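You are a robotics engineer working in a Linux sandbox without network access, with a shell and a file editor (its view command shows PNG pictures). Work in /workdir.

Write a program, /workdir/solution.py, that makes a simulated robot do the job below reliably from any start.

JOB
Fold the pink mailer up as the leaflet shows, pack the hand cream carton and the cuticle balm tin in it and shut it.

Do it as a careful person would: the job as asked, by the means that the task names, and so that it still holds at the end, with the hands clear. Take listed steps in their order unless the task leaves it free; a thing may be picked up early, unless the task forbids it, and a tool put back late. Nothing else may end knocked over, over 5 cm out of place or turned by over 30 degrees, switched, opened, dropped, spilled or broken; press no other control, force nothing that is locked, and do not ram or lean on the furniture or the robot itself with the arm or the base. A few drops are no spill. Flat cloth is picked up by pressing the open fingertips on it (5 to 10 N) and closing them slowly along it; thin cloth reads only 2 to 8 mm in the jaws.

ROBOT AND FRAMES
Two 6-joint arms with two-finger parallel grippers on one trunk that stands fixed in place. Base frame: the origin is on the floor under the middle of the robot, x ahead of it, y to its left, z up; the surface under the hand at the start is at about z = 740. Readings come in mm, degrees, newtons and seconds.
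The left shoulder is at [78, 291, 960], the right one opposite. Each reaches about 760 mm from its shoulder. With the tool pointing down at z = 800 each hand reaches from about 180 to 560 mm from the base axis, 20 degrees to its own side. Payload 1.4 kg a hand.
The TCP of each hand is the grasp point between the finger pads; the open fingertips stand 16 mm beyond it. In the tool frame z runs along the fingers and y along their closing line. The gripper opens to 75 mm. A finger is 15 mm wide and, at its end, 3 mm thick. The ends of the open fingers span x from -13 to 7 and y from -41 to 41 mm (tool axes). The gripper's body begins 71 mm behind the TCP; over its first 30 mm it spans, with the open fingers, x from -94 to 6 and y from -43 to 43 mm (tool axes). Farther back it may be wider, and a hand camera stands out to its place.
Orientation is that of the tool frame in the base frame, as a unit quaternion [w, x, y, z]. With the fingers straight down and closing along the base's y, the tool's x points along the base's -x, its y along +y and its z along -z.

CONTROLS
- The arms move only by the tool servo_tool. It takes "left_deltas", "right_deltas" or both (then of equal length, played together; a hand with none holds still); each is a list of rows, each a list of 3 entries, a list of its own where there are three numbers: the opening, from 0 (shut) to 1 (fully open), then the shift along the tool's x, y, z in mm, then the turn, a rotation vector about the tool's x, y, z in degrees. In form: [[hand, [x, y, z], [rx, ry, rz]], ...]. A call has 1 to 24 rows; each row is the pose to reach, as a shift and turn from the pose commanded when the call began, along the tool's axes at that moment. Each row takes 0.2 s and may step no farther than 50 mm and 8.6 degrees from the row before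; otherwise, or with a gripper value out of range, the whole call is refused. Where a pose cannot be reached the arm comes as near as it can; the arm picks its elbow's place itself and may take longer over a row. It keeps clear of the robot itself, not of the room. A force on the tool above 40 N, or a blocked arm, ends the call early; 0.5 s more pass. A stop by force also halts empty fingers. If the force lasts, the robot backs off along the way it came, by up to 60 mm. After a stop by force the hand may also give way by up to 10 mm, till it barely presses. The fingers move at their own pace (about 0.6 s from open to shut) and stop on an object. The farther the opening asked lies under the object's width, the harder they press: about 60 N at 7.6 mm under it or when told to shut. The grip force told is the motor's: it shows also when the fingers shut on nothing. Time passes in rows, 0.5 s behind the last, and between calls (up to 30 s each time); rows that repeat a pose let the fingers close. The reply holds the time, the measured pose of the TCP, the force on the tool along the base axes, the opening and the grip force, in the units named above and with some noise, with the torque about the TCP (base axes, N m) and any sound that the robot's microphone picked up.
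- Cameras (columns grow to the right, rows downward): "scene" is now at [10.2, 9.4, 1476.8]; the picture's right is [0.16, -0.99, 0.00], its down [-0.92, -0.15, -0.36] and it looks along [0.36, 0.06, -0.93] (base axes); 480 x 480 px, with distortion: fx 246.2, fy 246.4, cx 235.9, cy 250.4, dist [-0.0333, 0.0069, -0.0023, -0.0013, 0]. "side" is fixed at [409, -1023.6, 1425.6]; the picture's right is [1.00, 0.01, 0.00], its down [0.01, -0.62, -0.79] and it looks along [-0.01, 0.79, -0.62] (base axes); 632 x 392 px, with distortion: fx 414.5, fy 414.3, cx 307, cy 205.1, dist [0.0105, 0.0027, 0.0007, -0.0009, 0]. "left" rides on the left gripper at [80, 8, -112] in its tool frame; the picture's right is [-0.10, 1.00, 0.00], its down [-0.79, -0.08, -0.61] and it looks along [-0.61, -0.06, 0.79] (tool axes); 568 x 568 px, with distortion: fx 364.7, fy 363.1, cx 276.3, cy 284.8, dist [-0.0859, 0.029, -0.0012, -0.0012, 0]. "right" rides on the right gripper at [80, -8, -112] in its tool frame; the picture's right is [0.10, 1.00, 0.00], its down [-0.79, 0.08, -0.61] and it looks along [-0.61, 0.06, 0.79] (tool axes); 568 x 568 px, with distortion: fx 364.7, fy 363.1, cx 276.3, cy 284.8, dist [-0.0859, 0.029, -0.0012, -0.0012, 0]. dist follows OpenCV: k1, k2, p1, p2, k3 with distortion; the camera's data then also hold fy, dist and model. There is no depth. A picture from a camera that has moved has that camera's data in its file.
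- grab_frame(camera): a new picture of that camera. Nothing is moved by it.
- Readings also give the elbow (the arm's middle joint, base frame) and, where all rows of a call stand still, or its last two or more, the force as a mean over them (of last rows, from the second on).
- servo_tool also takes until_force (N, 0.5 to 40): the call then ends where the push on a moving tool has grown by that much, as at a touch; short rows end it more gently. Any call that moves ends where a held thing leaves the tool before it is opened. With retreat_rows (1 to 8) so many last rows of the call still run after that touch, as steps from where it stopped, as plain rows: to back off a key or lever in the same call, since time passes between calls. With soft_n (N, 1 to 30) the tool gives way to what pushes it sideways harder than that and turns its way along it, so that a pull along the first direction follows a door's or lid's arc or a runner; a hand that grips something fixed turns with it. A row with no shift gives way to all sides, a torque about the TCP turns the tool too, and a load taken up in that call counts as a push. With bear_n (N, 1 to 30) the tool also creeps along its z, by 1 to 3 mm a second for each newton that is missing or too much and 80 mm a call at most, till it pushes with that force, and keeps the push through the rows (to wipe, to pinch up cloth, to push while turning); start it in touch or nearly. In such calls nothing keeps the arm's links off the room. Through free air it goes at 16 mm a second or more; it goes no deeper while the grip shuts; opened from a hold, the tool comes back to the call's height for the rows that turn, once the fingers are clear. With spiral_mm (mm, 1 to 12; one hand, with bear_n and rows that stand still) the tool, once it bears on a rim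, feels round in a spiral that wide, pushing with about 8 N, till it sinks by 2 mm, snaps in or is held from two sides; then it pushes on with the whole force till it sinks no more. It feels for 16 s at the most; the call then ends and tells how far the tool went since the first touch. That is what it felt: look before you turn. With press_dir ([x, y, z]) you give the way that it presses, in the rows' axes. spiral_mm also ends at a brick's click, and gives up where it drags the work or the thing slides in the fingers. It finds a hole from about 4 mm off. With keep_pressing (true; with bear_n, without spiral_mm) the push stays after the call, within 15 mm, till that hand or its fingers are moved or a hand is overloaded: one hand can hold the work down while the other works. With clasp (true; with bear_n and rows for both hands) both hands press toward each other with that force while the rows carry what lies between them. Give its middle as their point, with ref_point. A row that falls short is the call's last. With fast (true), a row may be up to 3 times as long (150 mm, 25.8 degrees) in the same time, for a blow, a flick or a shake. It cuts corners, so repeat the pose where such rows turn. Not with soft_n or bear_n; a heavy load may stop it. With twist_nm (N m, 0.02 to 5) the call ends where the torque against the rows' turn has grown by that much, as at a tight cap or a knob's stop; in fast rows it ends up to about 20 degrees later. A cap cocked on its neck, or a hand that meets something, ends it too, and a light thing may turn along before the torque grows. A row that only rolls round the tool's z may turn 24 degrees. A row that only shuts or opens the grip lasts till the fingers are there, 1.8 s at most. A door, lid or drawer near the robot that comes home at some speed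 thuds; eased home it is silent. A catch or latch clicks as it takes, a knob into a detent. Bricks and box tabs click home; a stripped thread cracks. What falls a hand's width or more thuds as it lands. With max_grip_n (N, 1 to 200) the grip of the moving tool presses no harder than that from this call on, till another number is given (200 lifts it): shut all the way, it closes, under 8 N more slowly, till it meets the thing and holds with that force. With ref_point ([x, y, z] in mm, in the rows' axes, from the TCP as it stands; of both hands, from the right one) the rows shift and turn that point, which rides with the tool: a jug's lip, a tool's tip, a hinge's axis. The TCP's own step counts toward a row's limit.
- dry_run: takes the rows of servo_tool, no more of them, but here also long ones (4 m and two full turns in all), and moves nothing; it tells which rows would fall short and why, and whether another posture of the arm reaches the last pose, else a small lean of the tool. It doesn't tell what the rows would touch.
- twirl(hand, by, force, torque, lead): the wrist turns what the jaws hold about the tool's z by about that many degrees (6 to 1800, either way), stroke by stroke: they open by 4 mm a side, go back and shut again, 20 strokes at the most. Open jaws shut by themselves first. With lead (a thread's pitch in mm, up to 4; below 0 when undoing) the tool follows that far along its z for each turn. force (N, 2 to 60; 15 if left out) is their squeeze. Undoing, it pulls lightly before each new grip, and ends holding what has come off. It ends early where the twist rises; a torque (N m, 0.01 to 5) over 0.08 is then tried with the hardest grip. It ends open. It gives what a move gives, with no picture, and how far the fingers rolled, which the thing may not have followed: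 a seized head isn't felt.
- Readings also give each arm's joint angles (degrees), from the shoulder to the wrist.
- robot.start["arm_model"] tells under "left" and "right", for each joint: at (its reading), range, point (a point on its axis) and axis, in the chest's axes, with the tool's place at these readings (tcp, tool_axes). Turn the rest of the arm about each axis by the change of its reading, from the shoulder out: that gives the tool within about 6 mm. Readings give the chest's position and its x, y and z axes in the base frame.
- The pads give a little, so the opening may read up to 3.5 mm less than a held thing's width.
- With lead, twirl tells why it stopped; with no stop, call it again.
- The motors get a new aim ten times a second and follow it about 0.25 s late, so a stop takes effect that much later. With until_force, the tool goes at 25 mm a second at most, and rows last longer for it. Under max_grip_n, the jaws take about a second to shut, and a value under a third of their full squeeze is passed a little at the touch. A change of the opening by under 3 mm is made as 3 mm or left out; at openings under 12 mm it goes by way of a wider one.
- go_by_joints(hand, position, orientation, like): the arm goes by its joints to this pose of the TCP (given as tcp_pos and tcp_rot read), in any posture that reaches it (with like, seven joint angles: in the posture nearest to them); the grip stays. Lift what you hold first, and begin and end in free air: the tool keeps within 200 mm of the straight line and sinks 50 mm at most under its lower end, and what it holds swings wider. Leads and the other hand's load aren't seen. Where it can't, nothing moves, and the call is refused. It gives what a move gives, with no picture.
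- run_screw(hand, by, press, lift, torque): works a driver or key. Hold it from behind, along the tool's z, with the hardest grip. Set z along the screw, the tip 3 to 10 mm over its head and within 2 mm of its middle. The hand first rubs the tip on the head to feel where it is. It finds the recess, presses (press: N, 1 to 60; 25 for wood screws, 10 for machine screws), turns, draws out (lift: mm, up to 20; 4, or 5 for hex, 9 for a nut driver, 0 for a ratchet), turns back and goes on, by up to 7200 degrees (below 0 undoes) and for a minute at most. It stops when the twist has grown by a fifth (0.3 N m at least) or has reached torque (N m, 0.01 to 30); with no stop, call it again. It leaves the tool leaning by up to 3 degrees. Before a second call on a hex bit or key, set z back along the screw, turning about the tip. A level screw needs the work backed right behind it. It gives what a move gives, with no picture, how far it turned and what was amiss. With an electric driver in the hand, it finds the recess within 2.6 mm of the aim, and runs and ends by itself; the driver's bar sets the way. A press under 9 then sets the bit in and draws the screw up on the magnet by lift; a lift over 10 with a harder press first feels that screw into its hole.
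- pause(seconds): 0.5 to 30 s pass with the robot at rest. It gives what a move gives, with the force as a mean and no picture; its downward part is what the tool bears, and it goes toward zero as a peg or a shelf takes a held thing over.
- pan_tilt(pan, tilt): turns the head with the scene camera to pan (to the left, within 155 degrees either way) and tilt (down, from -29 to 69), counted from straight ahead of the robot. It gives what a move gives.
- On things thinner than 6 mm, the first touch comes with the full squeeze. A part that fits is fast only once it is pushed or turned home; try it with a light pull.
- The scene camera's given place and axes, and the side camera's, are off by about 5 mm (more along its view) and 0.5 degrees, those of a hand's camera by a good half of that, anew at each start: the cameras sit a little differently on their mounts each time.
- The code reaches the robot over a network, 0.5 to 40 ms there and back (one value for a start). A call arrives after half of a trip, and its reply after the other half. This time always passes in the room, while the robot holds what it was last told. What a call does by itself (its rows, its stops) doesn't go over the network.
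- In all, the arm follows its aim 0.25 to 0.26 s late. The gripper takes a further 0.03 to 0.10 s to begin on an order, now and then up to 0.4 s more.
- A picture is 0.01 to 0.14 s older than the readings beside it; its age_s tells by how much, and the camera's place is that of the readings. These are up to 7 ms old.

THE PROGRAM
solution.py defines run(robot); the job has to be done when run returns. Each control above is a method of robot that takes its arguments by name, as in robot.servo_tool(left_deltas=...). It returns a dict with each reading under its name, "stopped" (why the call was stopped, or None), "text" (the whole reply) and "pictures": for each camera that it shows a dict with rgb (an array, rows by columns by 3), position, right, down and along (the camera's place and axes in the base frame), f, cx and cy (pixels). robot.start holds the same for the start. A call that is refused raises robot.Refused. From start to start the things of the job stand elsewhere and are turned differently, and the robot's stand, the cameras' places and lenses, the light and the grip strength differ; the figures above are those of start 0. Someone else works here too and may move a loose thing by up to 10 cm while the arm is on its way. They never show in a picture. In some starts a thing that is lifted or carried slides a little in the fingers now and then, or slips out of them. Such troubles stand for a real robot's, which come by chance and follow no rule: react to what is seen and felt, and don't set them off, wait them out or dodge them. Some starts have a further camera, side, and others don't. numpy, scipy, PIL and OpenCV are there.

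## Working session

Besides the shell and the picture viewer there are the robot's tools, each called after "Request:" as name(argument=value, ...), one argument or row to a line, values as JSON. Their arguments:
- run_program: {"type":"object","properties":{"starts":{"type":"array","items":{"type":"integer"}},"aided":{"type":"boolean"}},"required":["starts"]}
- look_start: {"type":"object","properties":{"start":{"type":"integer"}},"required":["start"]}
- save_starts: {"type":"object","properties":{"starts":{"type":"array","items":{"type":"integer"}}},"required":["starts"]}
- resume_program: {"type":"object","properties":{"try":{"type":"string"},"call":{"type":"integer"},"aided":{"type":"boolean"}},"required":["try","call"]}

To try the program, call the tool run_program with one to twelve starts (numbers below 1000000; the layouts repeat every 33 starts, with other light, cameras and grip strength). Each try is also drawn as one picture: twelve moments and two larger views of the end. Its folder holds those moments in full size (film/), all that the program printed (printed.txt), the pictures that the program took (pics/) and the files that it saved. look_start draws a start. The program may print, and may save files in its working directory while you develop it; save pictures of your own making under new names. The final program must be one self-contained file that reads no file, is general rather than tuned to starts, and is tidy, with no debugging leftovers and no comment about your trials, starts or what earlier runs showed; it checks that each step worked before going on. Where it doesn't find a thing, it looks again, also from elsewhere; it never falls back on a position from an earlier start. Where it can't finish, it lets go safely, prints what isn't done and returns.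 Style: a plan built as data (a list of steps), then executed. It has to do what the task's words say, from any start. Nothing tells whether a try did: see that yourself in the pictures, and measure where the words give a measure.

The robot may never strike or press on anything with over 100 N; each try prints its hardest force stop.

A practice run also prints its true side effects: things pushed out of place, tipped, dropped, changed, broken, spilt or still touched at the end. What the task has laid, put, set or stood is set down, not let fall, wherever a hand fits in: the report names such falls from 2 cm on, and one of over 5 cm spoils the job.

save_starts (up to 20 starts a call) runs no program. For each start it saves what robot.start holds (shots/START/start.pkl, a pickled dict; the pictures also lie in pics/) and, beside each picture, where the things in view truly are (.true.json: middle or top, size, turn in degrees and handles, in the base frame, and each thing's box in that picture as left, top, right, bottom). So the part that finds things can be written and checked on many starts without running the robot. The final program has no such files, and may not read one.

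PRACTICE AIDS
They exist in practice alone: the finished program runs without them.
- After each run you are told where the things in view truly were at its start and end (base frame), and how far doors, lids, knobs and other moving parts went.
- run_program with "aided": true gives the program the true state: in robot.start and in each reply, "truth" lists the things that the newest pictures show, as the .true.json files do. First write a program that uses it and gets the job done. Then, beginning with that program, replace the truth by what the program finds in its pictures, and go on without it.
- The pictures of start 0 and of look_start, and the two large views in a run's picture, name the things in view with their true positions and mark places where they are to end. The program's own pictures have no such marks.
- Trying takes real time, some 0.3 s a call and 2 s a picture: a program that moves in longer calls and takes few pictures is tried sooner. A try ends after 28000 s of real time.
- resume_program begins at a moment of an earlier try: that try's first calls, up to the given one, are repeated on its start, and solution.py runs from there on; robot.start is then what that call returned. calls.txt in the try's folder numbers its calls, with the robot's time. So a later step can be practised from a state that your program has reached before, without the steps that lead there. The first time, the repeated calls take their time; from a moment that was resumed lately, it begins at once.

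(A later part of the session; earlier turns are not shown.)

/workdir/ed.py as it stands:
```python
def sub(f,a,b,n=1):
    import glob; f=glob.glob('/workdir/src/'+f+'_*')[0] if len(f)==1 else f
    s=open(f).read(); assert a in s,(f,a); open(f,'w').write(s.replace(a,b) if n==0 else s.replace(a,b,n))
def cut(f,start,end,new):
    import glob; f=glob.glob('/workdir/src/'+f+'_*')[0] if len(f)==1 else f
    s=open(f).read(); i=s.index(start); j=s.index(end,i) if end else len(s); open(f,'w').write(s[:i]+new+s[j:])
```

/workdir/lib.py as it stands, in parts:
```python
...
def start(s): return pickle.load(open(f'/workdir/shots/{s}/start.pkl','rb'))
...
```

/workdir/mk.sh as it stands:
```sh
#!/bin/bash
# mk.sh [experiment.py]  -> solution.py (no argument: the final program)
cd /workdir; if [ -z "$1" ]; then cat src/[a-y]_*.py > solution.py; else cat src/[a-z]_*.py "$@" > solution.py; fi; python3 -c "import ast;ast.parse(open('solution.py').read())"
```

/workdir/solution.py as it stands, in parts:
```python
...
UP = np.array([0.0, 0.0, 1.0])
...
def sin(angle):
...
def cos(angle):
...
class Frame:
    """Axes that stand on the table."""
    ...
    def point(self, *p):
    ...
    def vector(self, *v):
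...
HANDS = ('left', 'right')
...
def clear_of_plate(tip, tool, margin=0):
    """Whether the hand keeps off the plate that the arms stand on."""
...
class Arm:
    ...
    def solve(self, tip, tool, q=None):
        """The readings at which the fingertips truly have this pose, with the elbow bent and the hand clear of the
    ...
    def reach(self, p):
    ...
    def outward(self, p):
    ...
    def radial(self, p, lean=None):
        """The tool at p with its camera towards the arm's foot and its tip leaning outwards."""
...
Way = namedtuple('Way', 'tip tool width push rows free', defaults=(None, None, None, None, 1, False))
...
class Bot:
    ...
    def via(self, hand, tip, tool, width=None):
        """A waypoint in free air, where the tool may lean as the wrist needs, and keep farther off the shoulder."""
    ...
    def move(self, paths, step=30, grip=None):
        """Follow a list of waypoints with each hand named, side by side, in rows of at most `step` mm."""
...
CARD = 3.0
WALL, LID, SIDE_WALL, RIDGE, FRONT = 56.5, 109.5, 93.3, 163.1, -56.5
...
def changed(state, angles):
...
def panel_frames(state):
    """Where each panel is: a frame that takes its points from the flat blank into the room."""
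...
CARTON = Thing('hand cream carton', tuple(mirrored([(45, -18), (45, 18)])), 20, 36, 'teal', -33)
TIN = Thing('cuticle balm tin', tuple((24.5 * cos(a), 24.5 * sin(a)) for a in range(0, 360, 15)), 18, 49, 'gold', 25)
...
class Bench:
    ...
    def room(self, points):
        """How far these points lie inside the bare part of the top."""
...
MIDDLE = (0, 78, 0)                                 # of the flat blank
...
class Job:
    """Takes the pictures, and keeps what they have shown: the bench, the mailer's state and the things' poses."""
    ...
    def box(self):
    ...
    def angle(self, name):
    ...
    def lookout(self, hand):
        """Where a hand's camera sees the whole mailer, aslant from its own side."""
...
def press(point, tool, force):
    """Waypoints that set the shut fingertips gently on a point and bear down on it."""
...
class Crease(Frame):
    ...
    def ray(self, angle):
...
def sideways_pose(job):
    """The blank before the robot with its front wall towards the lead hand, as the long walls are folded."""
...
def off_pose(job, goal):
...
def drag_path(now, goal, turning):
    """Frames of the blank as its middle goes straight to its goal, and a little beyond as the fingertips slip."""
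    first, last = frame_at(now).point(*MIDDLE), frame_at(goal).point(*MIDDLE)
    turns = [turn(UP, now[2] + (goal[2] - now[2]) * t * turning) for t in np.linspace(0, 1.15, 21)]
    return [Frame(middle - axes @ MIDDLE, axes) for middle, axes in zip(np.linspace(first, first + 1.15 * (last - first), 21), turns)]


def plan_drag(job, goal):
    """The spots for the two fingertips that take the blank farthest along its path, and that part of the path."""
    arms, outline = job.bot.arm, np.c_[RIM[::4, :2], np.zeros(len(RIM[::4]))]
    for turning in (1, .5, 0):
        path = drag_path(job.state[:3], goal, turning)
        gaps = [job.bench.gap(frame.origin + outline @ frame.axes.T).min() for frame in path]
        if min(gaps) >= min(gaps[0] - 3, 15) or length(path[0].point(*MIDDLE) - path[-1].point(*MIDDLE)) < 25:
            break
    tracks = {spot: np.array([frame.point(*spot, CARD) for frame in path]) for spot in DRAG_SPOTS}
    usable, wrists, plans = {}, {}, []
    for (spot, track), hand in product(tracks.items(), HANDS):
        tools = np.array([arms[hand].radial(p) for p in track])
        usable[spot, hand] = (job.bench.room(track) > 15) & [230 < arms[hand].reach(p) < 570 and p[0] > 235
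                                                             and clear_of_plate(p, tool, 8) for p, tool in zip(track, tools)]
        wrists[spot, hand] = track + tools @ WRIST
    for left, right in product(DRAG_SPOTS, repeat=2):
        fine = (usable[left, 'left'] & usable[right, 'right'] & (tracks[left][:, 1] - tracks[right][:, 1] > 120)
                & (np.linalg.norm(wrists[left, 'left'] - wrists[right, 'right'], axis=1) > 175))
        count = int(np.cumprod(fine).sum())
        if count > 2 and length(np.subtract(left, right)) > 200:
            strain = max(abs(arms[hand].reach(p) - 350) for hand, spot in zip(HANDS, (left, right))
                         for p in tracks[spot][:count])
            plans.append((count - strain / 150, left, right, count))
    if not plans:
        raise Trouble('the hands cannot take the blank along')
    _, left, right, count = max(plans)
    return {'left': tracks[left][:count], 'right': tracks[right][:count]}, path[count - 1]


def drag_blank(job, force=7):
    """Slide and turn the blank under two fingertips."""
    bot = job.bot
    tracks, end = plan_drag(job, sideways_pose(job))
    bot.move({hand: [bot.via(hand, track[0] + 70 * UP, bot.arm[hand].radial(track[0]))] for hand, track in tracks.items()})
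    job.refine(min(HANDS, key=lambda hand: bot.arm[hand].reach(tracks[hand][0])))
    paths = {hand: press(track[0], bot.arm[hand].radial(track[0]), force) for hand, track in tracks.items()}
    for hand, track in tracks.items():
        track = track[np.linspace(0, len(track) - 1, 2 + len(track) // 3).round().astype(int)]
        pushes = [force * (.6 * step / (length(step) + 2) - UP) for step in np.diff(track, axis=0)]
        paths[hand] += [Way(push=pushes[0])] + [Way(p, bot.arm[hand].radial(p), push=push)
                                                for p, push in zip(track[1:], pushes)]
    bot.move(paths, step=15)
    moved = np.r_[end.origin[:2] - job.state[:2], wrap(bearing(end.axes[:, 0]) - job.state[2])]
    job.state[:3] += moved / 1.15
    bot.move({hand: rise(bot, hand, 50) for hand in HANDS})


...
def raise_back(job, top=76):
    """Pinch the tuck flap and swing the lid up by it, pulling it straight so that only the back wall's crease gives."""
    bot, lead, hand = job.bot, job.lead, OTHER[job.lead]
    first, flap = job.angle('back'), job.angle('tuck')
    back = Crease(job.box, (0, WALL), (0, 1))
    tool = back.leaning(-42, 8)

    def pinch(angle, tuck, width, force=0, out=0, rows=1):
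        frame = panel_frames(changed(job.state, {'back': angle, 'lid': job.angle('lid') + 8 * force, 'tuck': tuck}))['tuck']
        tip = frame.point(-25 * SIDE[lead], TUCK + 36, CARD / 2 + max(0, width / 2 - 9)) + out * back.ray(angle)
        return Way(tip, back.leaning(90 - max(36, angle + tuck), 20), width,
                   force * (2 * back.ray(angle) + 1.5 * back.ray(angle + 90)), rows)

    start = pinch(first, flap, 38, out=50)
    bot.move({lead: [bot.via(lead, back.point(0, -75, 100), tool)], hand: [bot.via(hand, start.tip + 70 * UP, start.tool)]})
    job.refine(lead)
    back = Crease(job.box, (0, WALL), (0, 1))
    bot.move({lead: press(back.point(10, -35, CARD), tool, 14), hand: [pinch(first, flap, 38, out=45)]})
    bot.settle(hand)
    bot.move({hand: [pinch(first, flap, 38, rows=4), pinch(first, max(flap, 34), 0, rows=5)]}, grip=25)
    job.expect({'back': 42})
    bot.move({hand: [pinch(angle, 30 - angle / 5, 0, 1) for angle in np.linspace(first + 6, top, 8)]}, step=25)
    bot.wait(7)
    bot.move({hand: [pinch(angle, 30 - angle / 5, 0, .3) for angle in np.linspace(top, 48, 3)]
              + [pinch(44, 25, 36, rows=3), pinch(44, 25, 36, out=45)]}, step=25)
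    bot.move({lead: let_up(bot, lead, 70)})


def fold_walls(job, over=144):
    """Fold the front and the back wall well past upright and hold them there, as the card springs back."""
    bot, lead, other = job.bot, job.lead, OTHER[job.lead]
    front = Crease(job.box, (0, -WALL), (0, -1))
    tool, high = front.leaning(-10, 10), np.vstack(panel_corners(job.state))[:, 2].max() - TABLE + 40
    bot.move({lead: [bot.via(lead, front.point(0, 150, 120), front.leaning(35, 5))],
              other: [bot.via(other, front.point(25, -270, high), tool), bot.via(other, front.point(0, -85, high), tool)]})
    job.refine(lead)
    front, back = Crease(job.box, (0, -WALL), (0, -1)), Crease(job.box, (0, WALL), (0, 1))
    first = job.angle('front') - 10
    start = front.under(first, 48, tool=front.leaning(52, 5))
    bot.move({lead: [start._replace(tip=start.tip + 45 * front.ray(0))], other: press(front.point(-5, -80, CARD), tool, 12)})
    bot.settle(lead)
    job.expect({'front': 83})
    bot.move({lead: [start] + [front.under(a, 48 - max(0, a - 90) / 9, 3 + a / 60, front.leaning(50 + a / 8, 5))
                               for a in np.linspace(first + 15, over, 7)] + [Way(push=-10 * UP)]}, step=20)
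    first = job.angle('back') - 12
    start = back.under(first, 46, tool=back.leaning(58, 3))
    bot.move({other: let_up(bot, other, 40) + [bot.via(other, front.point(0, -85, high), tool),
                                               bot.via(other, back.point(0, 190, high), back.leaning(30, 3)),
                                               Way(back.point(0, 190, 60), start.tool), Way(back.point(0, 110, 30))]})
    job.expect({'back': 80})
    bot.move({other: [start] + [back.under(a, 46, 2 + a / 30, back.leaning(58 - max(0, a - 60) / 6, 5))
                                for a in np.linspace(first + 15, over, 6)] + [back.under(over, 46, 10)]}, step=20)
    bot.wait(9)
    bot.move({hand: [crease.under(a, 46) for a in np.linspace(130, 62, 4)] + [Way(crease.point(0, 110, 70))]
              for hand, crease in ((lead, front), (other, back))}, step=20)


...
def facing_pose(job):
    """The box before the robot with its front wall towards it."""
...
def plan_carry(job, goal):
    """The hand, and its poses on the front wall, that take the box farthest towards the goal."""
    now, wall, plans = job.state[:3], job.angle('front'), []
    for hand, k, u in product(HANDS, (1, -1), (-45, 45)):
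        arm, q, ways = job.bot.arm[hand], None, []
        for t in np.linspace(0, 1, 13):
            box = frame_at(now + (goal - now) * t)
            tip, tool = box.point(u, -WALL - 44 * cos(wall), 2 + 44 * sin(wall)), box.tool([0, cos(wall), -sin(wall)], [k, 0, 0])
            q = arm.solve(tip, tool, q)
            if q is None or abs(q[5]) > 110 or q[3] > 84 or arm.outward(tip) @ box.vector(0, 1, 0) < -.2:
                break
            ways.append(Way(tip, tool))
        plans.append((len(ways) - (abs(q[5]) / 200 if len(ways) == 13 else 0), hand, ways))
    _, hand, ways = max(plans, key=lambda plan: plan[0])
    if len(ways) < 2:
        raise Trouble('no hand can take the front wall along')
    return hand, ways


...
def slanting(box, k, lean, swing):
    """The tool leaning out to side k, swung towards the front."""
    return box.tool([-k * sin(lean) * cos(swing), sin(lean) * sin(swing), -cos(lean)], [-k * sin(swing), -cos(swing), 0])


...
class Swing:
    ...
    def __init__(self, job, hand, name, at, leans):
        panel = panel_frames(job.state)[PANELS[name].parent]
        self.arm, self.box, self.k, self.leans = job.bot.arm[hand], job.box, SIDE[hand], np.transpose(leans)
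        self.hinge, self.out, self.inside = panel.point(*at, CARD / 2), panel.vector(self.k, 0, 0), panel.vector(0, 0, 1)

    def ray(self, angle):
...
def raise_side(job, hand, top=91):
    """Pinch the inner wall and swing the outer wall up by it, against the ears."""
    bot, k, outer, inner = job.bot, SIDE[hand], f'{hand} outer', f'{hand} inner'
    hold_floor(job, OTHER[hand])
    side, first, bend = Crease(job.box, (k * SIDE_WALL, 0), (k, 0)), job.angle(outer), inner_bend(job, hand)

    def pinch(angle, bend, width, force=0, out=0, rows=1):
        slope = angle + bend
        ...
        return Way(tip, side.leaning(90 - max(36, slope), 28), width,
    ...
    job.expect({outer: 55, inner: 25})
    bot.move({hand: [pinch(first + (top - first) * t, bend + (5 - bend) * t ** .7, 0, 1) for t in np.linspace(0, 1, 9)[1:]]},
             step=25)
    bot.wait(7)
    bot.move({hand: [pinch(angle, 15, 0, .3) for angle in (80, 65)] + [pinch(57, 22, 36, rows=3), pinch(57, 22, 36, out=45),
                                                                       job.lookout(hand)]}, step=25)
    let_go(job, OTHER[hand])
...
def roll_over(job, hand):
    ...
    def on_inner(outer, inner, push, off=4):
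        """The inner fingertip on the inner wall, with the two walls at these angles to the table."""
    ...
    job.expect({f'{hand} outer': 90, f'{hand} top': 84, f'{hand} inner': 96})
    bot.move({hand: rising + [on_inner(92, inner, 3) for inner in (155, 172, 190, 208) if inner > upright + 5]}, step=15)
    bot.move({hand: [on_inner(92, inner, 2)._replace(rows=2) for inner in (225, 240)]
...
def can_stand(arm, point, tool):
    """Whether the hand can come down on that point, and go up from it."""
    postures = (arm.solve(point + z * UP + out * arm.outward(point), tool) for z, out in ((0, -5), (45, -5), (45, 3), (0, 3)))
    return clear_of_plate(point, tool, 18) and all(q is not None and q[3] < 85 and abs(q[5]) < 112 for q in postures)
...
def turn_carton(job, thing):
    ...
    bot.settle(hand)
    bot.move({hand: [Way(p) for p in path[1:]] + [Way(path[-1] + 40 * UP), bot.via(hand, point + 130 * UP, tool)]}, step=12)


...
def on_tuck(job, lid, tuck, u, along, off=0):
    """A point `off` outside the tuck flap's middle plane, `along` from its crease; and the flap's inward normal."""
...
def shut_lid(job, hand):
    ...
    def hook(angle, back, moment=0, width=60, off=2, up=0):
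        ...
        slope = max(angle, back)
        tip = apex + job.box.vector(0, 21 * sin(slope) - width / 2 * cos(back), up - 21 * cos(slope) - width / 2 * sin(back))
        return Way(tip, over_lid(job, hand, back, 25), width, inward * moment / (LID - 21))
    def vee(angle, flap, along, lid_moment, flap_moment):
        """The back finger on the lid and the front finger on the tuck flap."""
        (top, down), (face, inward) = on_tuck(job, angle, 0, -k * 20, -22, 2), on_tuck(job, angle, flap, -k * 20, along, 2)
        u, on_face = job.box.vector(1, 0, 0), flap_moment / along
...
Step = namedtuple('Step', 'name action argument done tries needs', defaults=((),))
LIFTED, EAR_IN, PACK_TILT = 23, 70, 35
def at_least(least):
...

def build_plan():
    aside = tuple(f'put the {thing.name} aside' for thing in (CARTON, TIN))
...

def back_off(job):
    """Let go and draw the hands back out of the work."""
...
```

```bash
cd /workdir && grep -n 'FRONT' src/*.py | cut -c1-200; cat > p.py <<'E'
exec(open('ed.py').read())
sub('h',"""    return [Frame(middle - axes @ MIDDLE, axes) for middle, axes in zip(np.linspace(first, first + 1.15 * (last - first), 21), turns)]""",
"""    middles = np.linspace(first, first + 1.15 * (last - first), 21)
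    return [Frame(middle - axes @ MIDDLE, axes) for middle, axes in zip(middles, turns)]""")
sub('h',"""        usable[spot, hand] = (job.bench.room(track) > 15) & [230 < arms[hand].reach(p) < 570 and p[0] > 235
                                                             and clear_of_plate(p, tool, 8) for p, tool in zip(track, tools)]""",
"""        reached = [230 < arms[hand].reach(p) < 570 and p[0] > 235 and clear_of_plate(p, tool, 8)
                   for p, tool in zip(track, tools)]
        usable[spot, hand] = (job.bench.room(track) > 15) & reached""")
sub('h',"""    bot.move({hand: [bot.via(hand, track[0] + 70 * UP, bot.arm[hand].radial(track[0]))] for hand, track in tracks.items()})
""","""    tools = {hand: bot.arm[hand].radial(tracks[hand][0]) for hand in HANDS}
    bot.move({hand: [bot.via(hand, tracks[hand][0] + 70 * UP, tools[hand])] for hand in HANDS})
""")
sub('h',"""    paths = {hand: press(track[0], bot.arm[hand].radial(track[0]), force) for hand, track in tracks.items()}""",
"""    paths = {hand: press(tracks[hand][0], tools[hand], force) for hand in HANDS}""")
sub('h',"""        frame = panel_frames(changed(job.state, {'back': angle, 'lid': job.angle('lid') + 8 * force, 'tuck': tuck}))['tuck']
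""","""        state = changed(job.state, {'back': angle, 'lid': job.angle('lid') + 8 * force, 'tuck': tuck})
        frame = panel_frames(state)['tuck']
""")
sub('h',"""tool)], hand: [bot.via(hand, start.tip + 70 * UP, start.tool)]})""","""tool)],
              hand: [bot.via(hand, start.tip + 70 * UP, start.tool)]})""")
sub('h',"""              other: [bot.via(other, front.point(25, -270, high), tool), bot.via(other, front.point(0, -85, high), tool)]})""",
"""              other: [bot.via(other, front.point(*at, high), tool) for at in ((25, -270), (0, -85))]})""")
sub('h',"""45 * front.ray(0))], other: press(""","""45 * front.ray(0))],
              other: press(""")
sub('i',"""            tip, tool = box.point(u, -WALL - 44 * cos(wall), 2 + 44 * sin(wall)), box.tool([0, cos(wall), -sin(wall)], [k, 0, 0])""",
"""            tip = box.point(u, -WALL - 44 * cos(wall), 2 + 44 * sin(wall))
            tool = box.tool([0, cos(wall), -sin(wall)], [k, 0, 0])""")
sub('i',"""    return box.tool([-k * sin(lean) * cos(swing), sin(lean) * sin(swing), -cos(lean)], [-k * sin(swing), -cos(swing), 0])""",
"""    pointing = [-k * sin(lean) * cos(swing), sin(lean) * sin(swing), -cos(lean)]
    return box.tool(pointing, [-k * sin(swing), -cos(swing), 0])""")
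sub('i',"""        self.hinge, self.out, self.inside = panel.point(*at, CARD / 2), panel.vector(self.k, 0, 0), panel.vector(0, 0, 1)""",
"""        self.hinge = panel.point(*at, CARD / 2)
        self.out, self.inside = panel.vector(self.k, 0, 0), panel.vector(0, 0, 1)""")
sub('i',"""    bot.move({hand: [pinch(first + (top - first) * t, bend + (5 - bend) * t ** .7, 0, 1) for t in np.linspace(0, 1, 9)[1:]]},
             step=25)""","""    bot.move({hand: [pinch(first + (top - first) * t, bend + (5 - bend) * t ** .7, 0, 1)
                     for t in np.linspace(0, 1, 9)[1:]]}, step=25)""")
sub('i',"""(80, 65)] + [pinch(57, 22, 36, rows=3), pinch(57, 22, 36, out=45),
                                                                       job.lookout(hand)]}, step=25)""","""(80, 65)]
              + [pinch(57, 22, 36, rows=3), pinch(57, 22, 36, out=45), job.lookout(hand)]}, step=25)""")
sub('i',"""    bot.move({hand: rising + [on_inner(92, inner, 3) for inner in (155, 172, 190, 208) if inner > upright + 5]}, step=15)""",
"""    over = [on_inner(92, inner, 3) for inner in (155, 172, 190, 208) if inner > upright + 5]
    bot.move({hand: rising + over}, step=15)""")
sub('j',"""    postures = (arm.solve(point + z * UP + out * arm.outward(point), tool) for z, out in ((0, -5), (45, -5), (45, 3), (0, 3)))""",
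"""    postures = (arm.solve(point + z * UP + out * arm.outward(point), tool) for z, out in product((0, 45), (-5, 3)))""")
sub('j',"""    bot.move({hand: [Way(p) for p in path[1:]] + [Way(path[-1] + 40 * UP), bot.via(hand, point + 130 * UP, tool)]}, step=12)""",
"""    bot.move({hand: [Way(p) for p in path[1:]]
              + [Way(path[-1] + 40 * UP), bot.via(hand, point + 130 * UP, tool)]}, step=12)""")
sub('k',"""        tip = apex + job.box.vector(0, 21 * sin(slope) - width / 2 * cos(back), up - 21 * cos(slope) - width / 2 * sin(back))""",
"""        finger = apex + job.box.vector(0, 21 * sin(slope), up - 21 * cos(slope))
        tip = finger - width / 2 * job.box.vector(0, cos(back), sin(back))""")
sub('k',"""        (top, down), (face, inward) = on_tuck(job, angle, 0, -k * 20, -22, 2), on_tuck(job, angle, flap, -k * 20, along, 2)""",
"""        top, down = on_tuck(job, angle, 0, -k * 20, -22, 2)
        face, inward = on_tuck(job, angle, flap, -k * 20, along, 2)""")
cut('y','def build_plan','def back_off','''def walls_upright(job):
    """Whether the long walls stand square, or nearly so once they have been pushed."""
    return min(job.angle('front'), job.angle('back')) > 84 - 8 * job.tries['set the walls upright']


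def lies_sideways(job):
    return off_pose(job, sideways_pose(job)) < 1


def faces_robot(job):
    """Whether the box is in its place for the sides and the lid; once those are begun, it may be twice as far off."""
    return off_pose(job, facing_pose(job)) < (2 if job.angle('left inner') > 8 else 1)


def build_plan():
    things = (CARTON, TIN)
    aside = tuple(f'put the {thing.name} aside' for thing in things)
    sideways, facing = (*aside, 'lay the blank sideways'), (*aside, 'turn the box to face the robot')
    return [
        Step('find the blank and calibrate', Job.calibrate, (), lambda job: job.bench is not None, 3),
        *(Step(f'put the {thing.name} aside', put_aside, (thing,), partial(ready, thing=thing), 12)
          for thing in things),
        Step('lay the blank sideways', drag_blank, (), lies_sideways, 10, aside),
        Step('lift the front wall', lift_front, (), at_least({'front': LIFTED}), 6, sideways),
        Step('lift the tuck flap', lift_tuck, (), at_least({'tuck': LIFTED}), 6, aside),
        Step('raise the back wall', raise_back, (), at_least({'back': 33}), 4, aside),
        Step('fold the front and the back wall up', fold_walls, (), at_least({'front': 72, 'back': 72}), 4, aside),
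        Step('turn the box to face the robot', carry_box, (), faces_robot, 10, aside),
        *(Step(f'lift the {hand} side', lift_side, (hand,), at_least({f'{hand} inner': LIFTED}), 6, facing)
          for hand in HANDS),
        *(Step(f'fold the {hand} ears in', fold_ears, (hand,),
               at_least({f'{hand} front ear': EAR_IN, f'{hand} back ear': EAR_IN}), 4, facing) for hand in HANDS),
        Step('set the walls upright', nudge_walls, ('left',), walls_upright, 3, facing),
        *(Step(f'raise the {hand} side', raise_side, (hand,), at_least({f'{hand} outer': 35}), 4, facing)
          for hand in HANDS),
        *(Step(f'roll the {hand} side in', roll_side, (hand,), partial(side_locked, hand=hand), 4,
               (*facing, f'fold the {hand} ears in', f'raise the {hand} side')) for hand in HANDS),
        *(Step(f'pack the {thing.name}', pack, (thing,), partial(packed, thing=thing), 6, facing) for thing in things),
        *(Step(f'fold the {hand} wing', fold_wing, (hand,), at_least({f'{hand} wing': 86}), 4, facing)
          for hand in HANDS),
        Step('fold the tuck flap', fold_tuck, ('left',), at_least({'tuck': 56}), 4, facing),
        Step('bend the lid forwards', bend_lid, ('left',), at_least({'lid': 28}), 5, facing),
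        Step('shut the lid', shut_lid, ('left',), shut, 4, (*facing, 'fold the tuck flap', 'bend the lid forwards')),
    ]


PLAN = build_plan()


''')
import glob,re
for f in sorted(glob.glob('src/[a-y]_*.py')):
    s=open(f).read().strip('\n')+'\n'
    s=re.sub(r'^# =+ (.*)$',lambda m:'# '+'='*(117-len(m.group(1)))+' '+m.group(1),s,flags=re.M)
    open(f,'w').write(('' if 'a_geo' in f else '\n\n')+s)
E
python3 p.py; ./mk.sh; awk 'length>120{print FILENAME":"FNR": "length}' src/[a-y]*.py | xargs; wc solution.py; grep -nE '#' solution.py | grep -v '====' | cut -c1-150 | head -60
```

```text
src/d_mailer.py:4:WALL, LID, SIDE_WALL, RIDGE, FRONT = 56.5, 109.5, 93.3, 163.1, -56.5

  1992  12919 101663 solution.py
115:SIDE = {'left': -1, 'right': 1}                     # the sign of u on a hand's side, with the lid away from the robot
116:JOINTS = [0, 1, 3, 4, 5, 6]                         # of the seven readings, those that move
117:TIP = np.array([0, 0, 16.0])                        # from the TCP to the fingertips
118:STIFFNESS = np.array([80, 80, 80, 10, 10, 10.0])    # N m per radian
119:FRICTION = np.array([.24, .8, .5, .35, .42, .42])   # how far a joint trails its command
120:TRAIL = FRICTION + [.12, 0, 0, 0, 0, 0]             # the same, with the play of the first joint
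122:LEVER = 300.0                                       # turns of a camera are counted in mm at this distance
124:# What calibration finds: joint offsets, sag per N m, play, base shift, base tilt, camera shift, camera turn.
129:# Points round the hand, from the fingertips in the tool's axes: camera, rails and wrist.
270:# A waypoint of the fingertips. What is left out stays as it is. push is the force (and torque) that the hand is to
271:# exert there, rows the least number of rows to take, and free makes the arm go there by its joints.
494:SLOT = {name: 3 + i for i, name in enumerate(CREASES)}      # a state is the floor's x, y and turn, then the creases
531:                if not (abs(u) > 222 and 14 < abs(v) < 44):     # the tabs
561:CELL, MAP_CORNER, MAP_SIZE = 4.0, np.array([0.0, -900.0]), (250, 450)     # a map of the table; its rows run along x
593:        self.lit = self.light > .45 * np.percentile(self.light, 85)      # the hands are dark
654:OUTLINE, CUT, SHADE = range(3)      # an edge shows against the table, as a line of bare card, or as a change of shade
791:Thing = namedtuple('Thing', 'name outline height width mark u')      # u is where it goes in the box
806:        on_bench = bench.room(places) + bench.room(places + [40, 0, 0]) > 0      # the robot may hide the near edge
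858:MIDDLE = (0, 78, 0)                                 # of the flat blank
1249:# How the tool leans out to the side, and swings towards the front, as an ear or a wing goes round: angle, lean, swing.
1498:Grasp = namedtuple('Grasp', 'direction tilt short')     # short is how far before the thing's middle it is taken
1499:Load = namedtuple('Load', 'hand thing tip tool')        # what a hand carries, and the pose in which it took it
1734:TUCKED = 70                 # the lid rests farther down than this only with its tuck flap behind the front wall
1882:# A step is tried till it is done, at most `tries` times; before each try, the steps that it needs are seen to.
```

```bash
cd /workdir && sed -i 's/^WALL, LID, SIDE_WALL, RIDGE, FRONT = 56.5, 109.5, 93.3, 163.1, -56.5/WALL, LID, SIDE_WALL, RIDGE = 56.5, 109.5, 93.3, 163.1/' src/d_mailer.py && ./mk.sh && python3 fake.py 14 q && cp solution.py dev/v087.py
```

```text
14 puth putc layb liftf liftf liftt liftt raiseb foldf turnb turnb liftl liftl liftr liftr foldl foldr setw raisel raiser rolll rollr packh packc foldl foldr foldt bendl shutl 999 530
```

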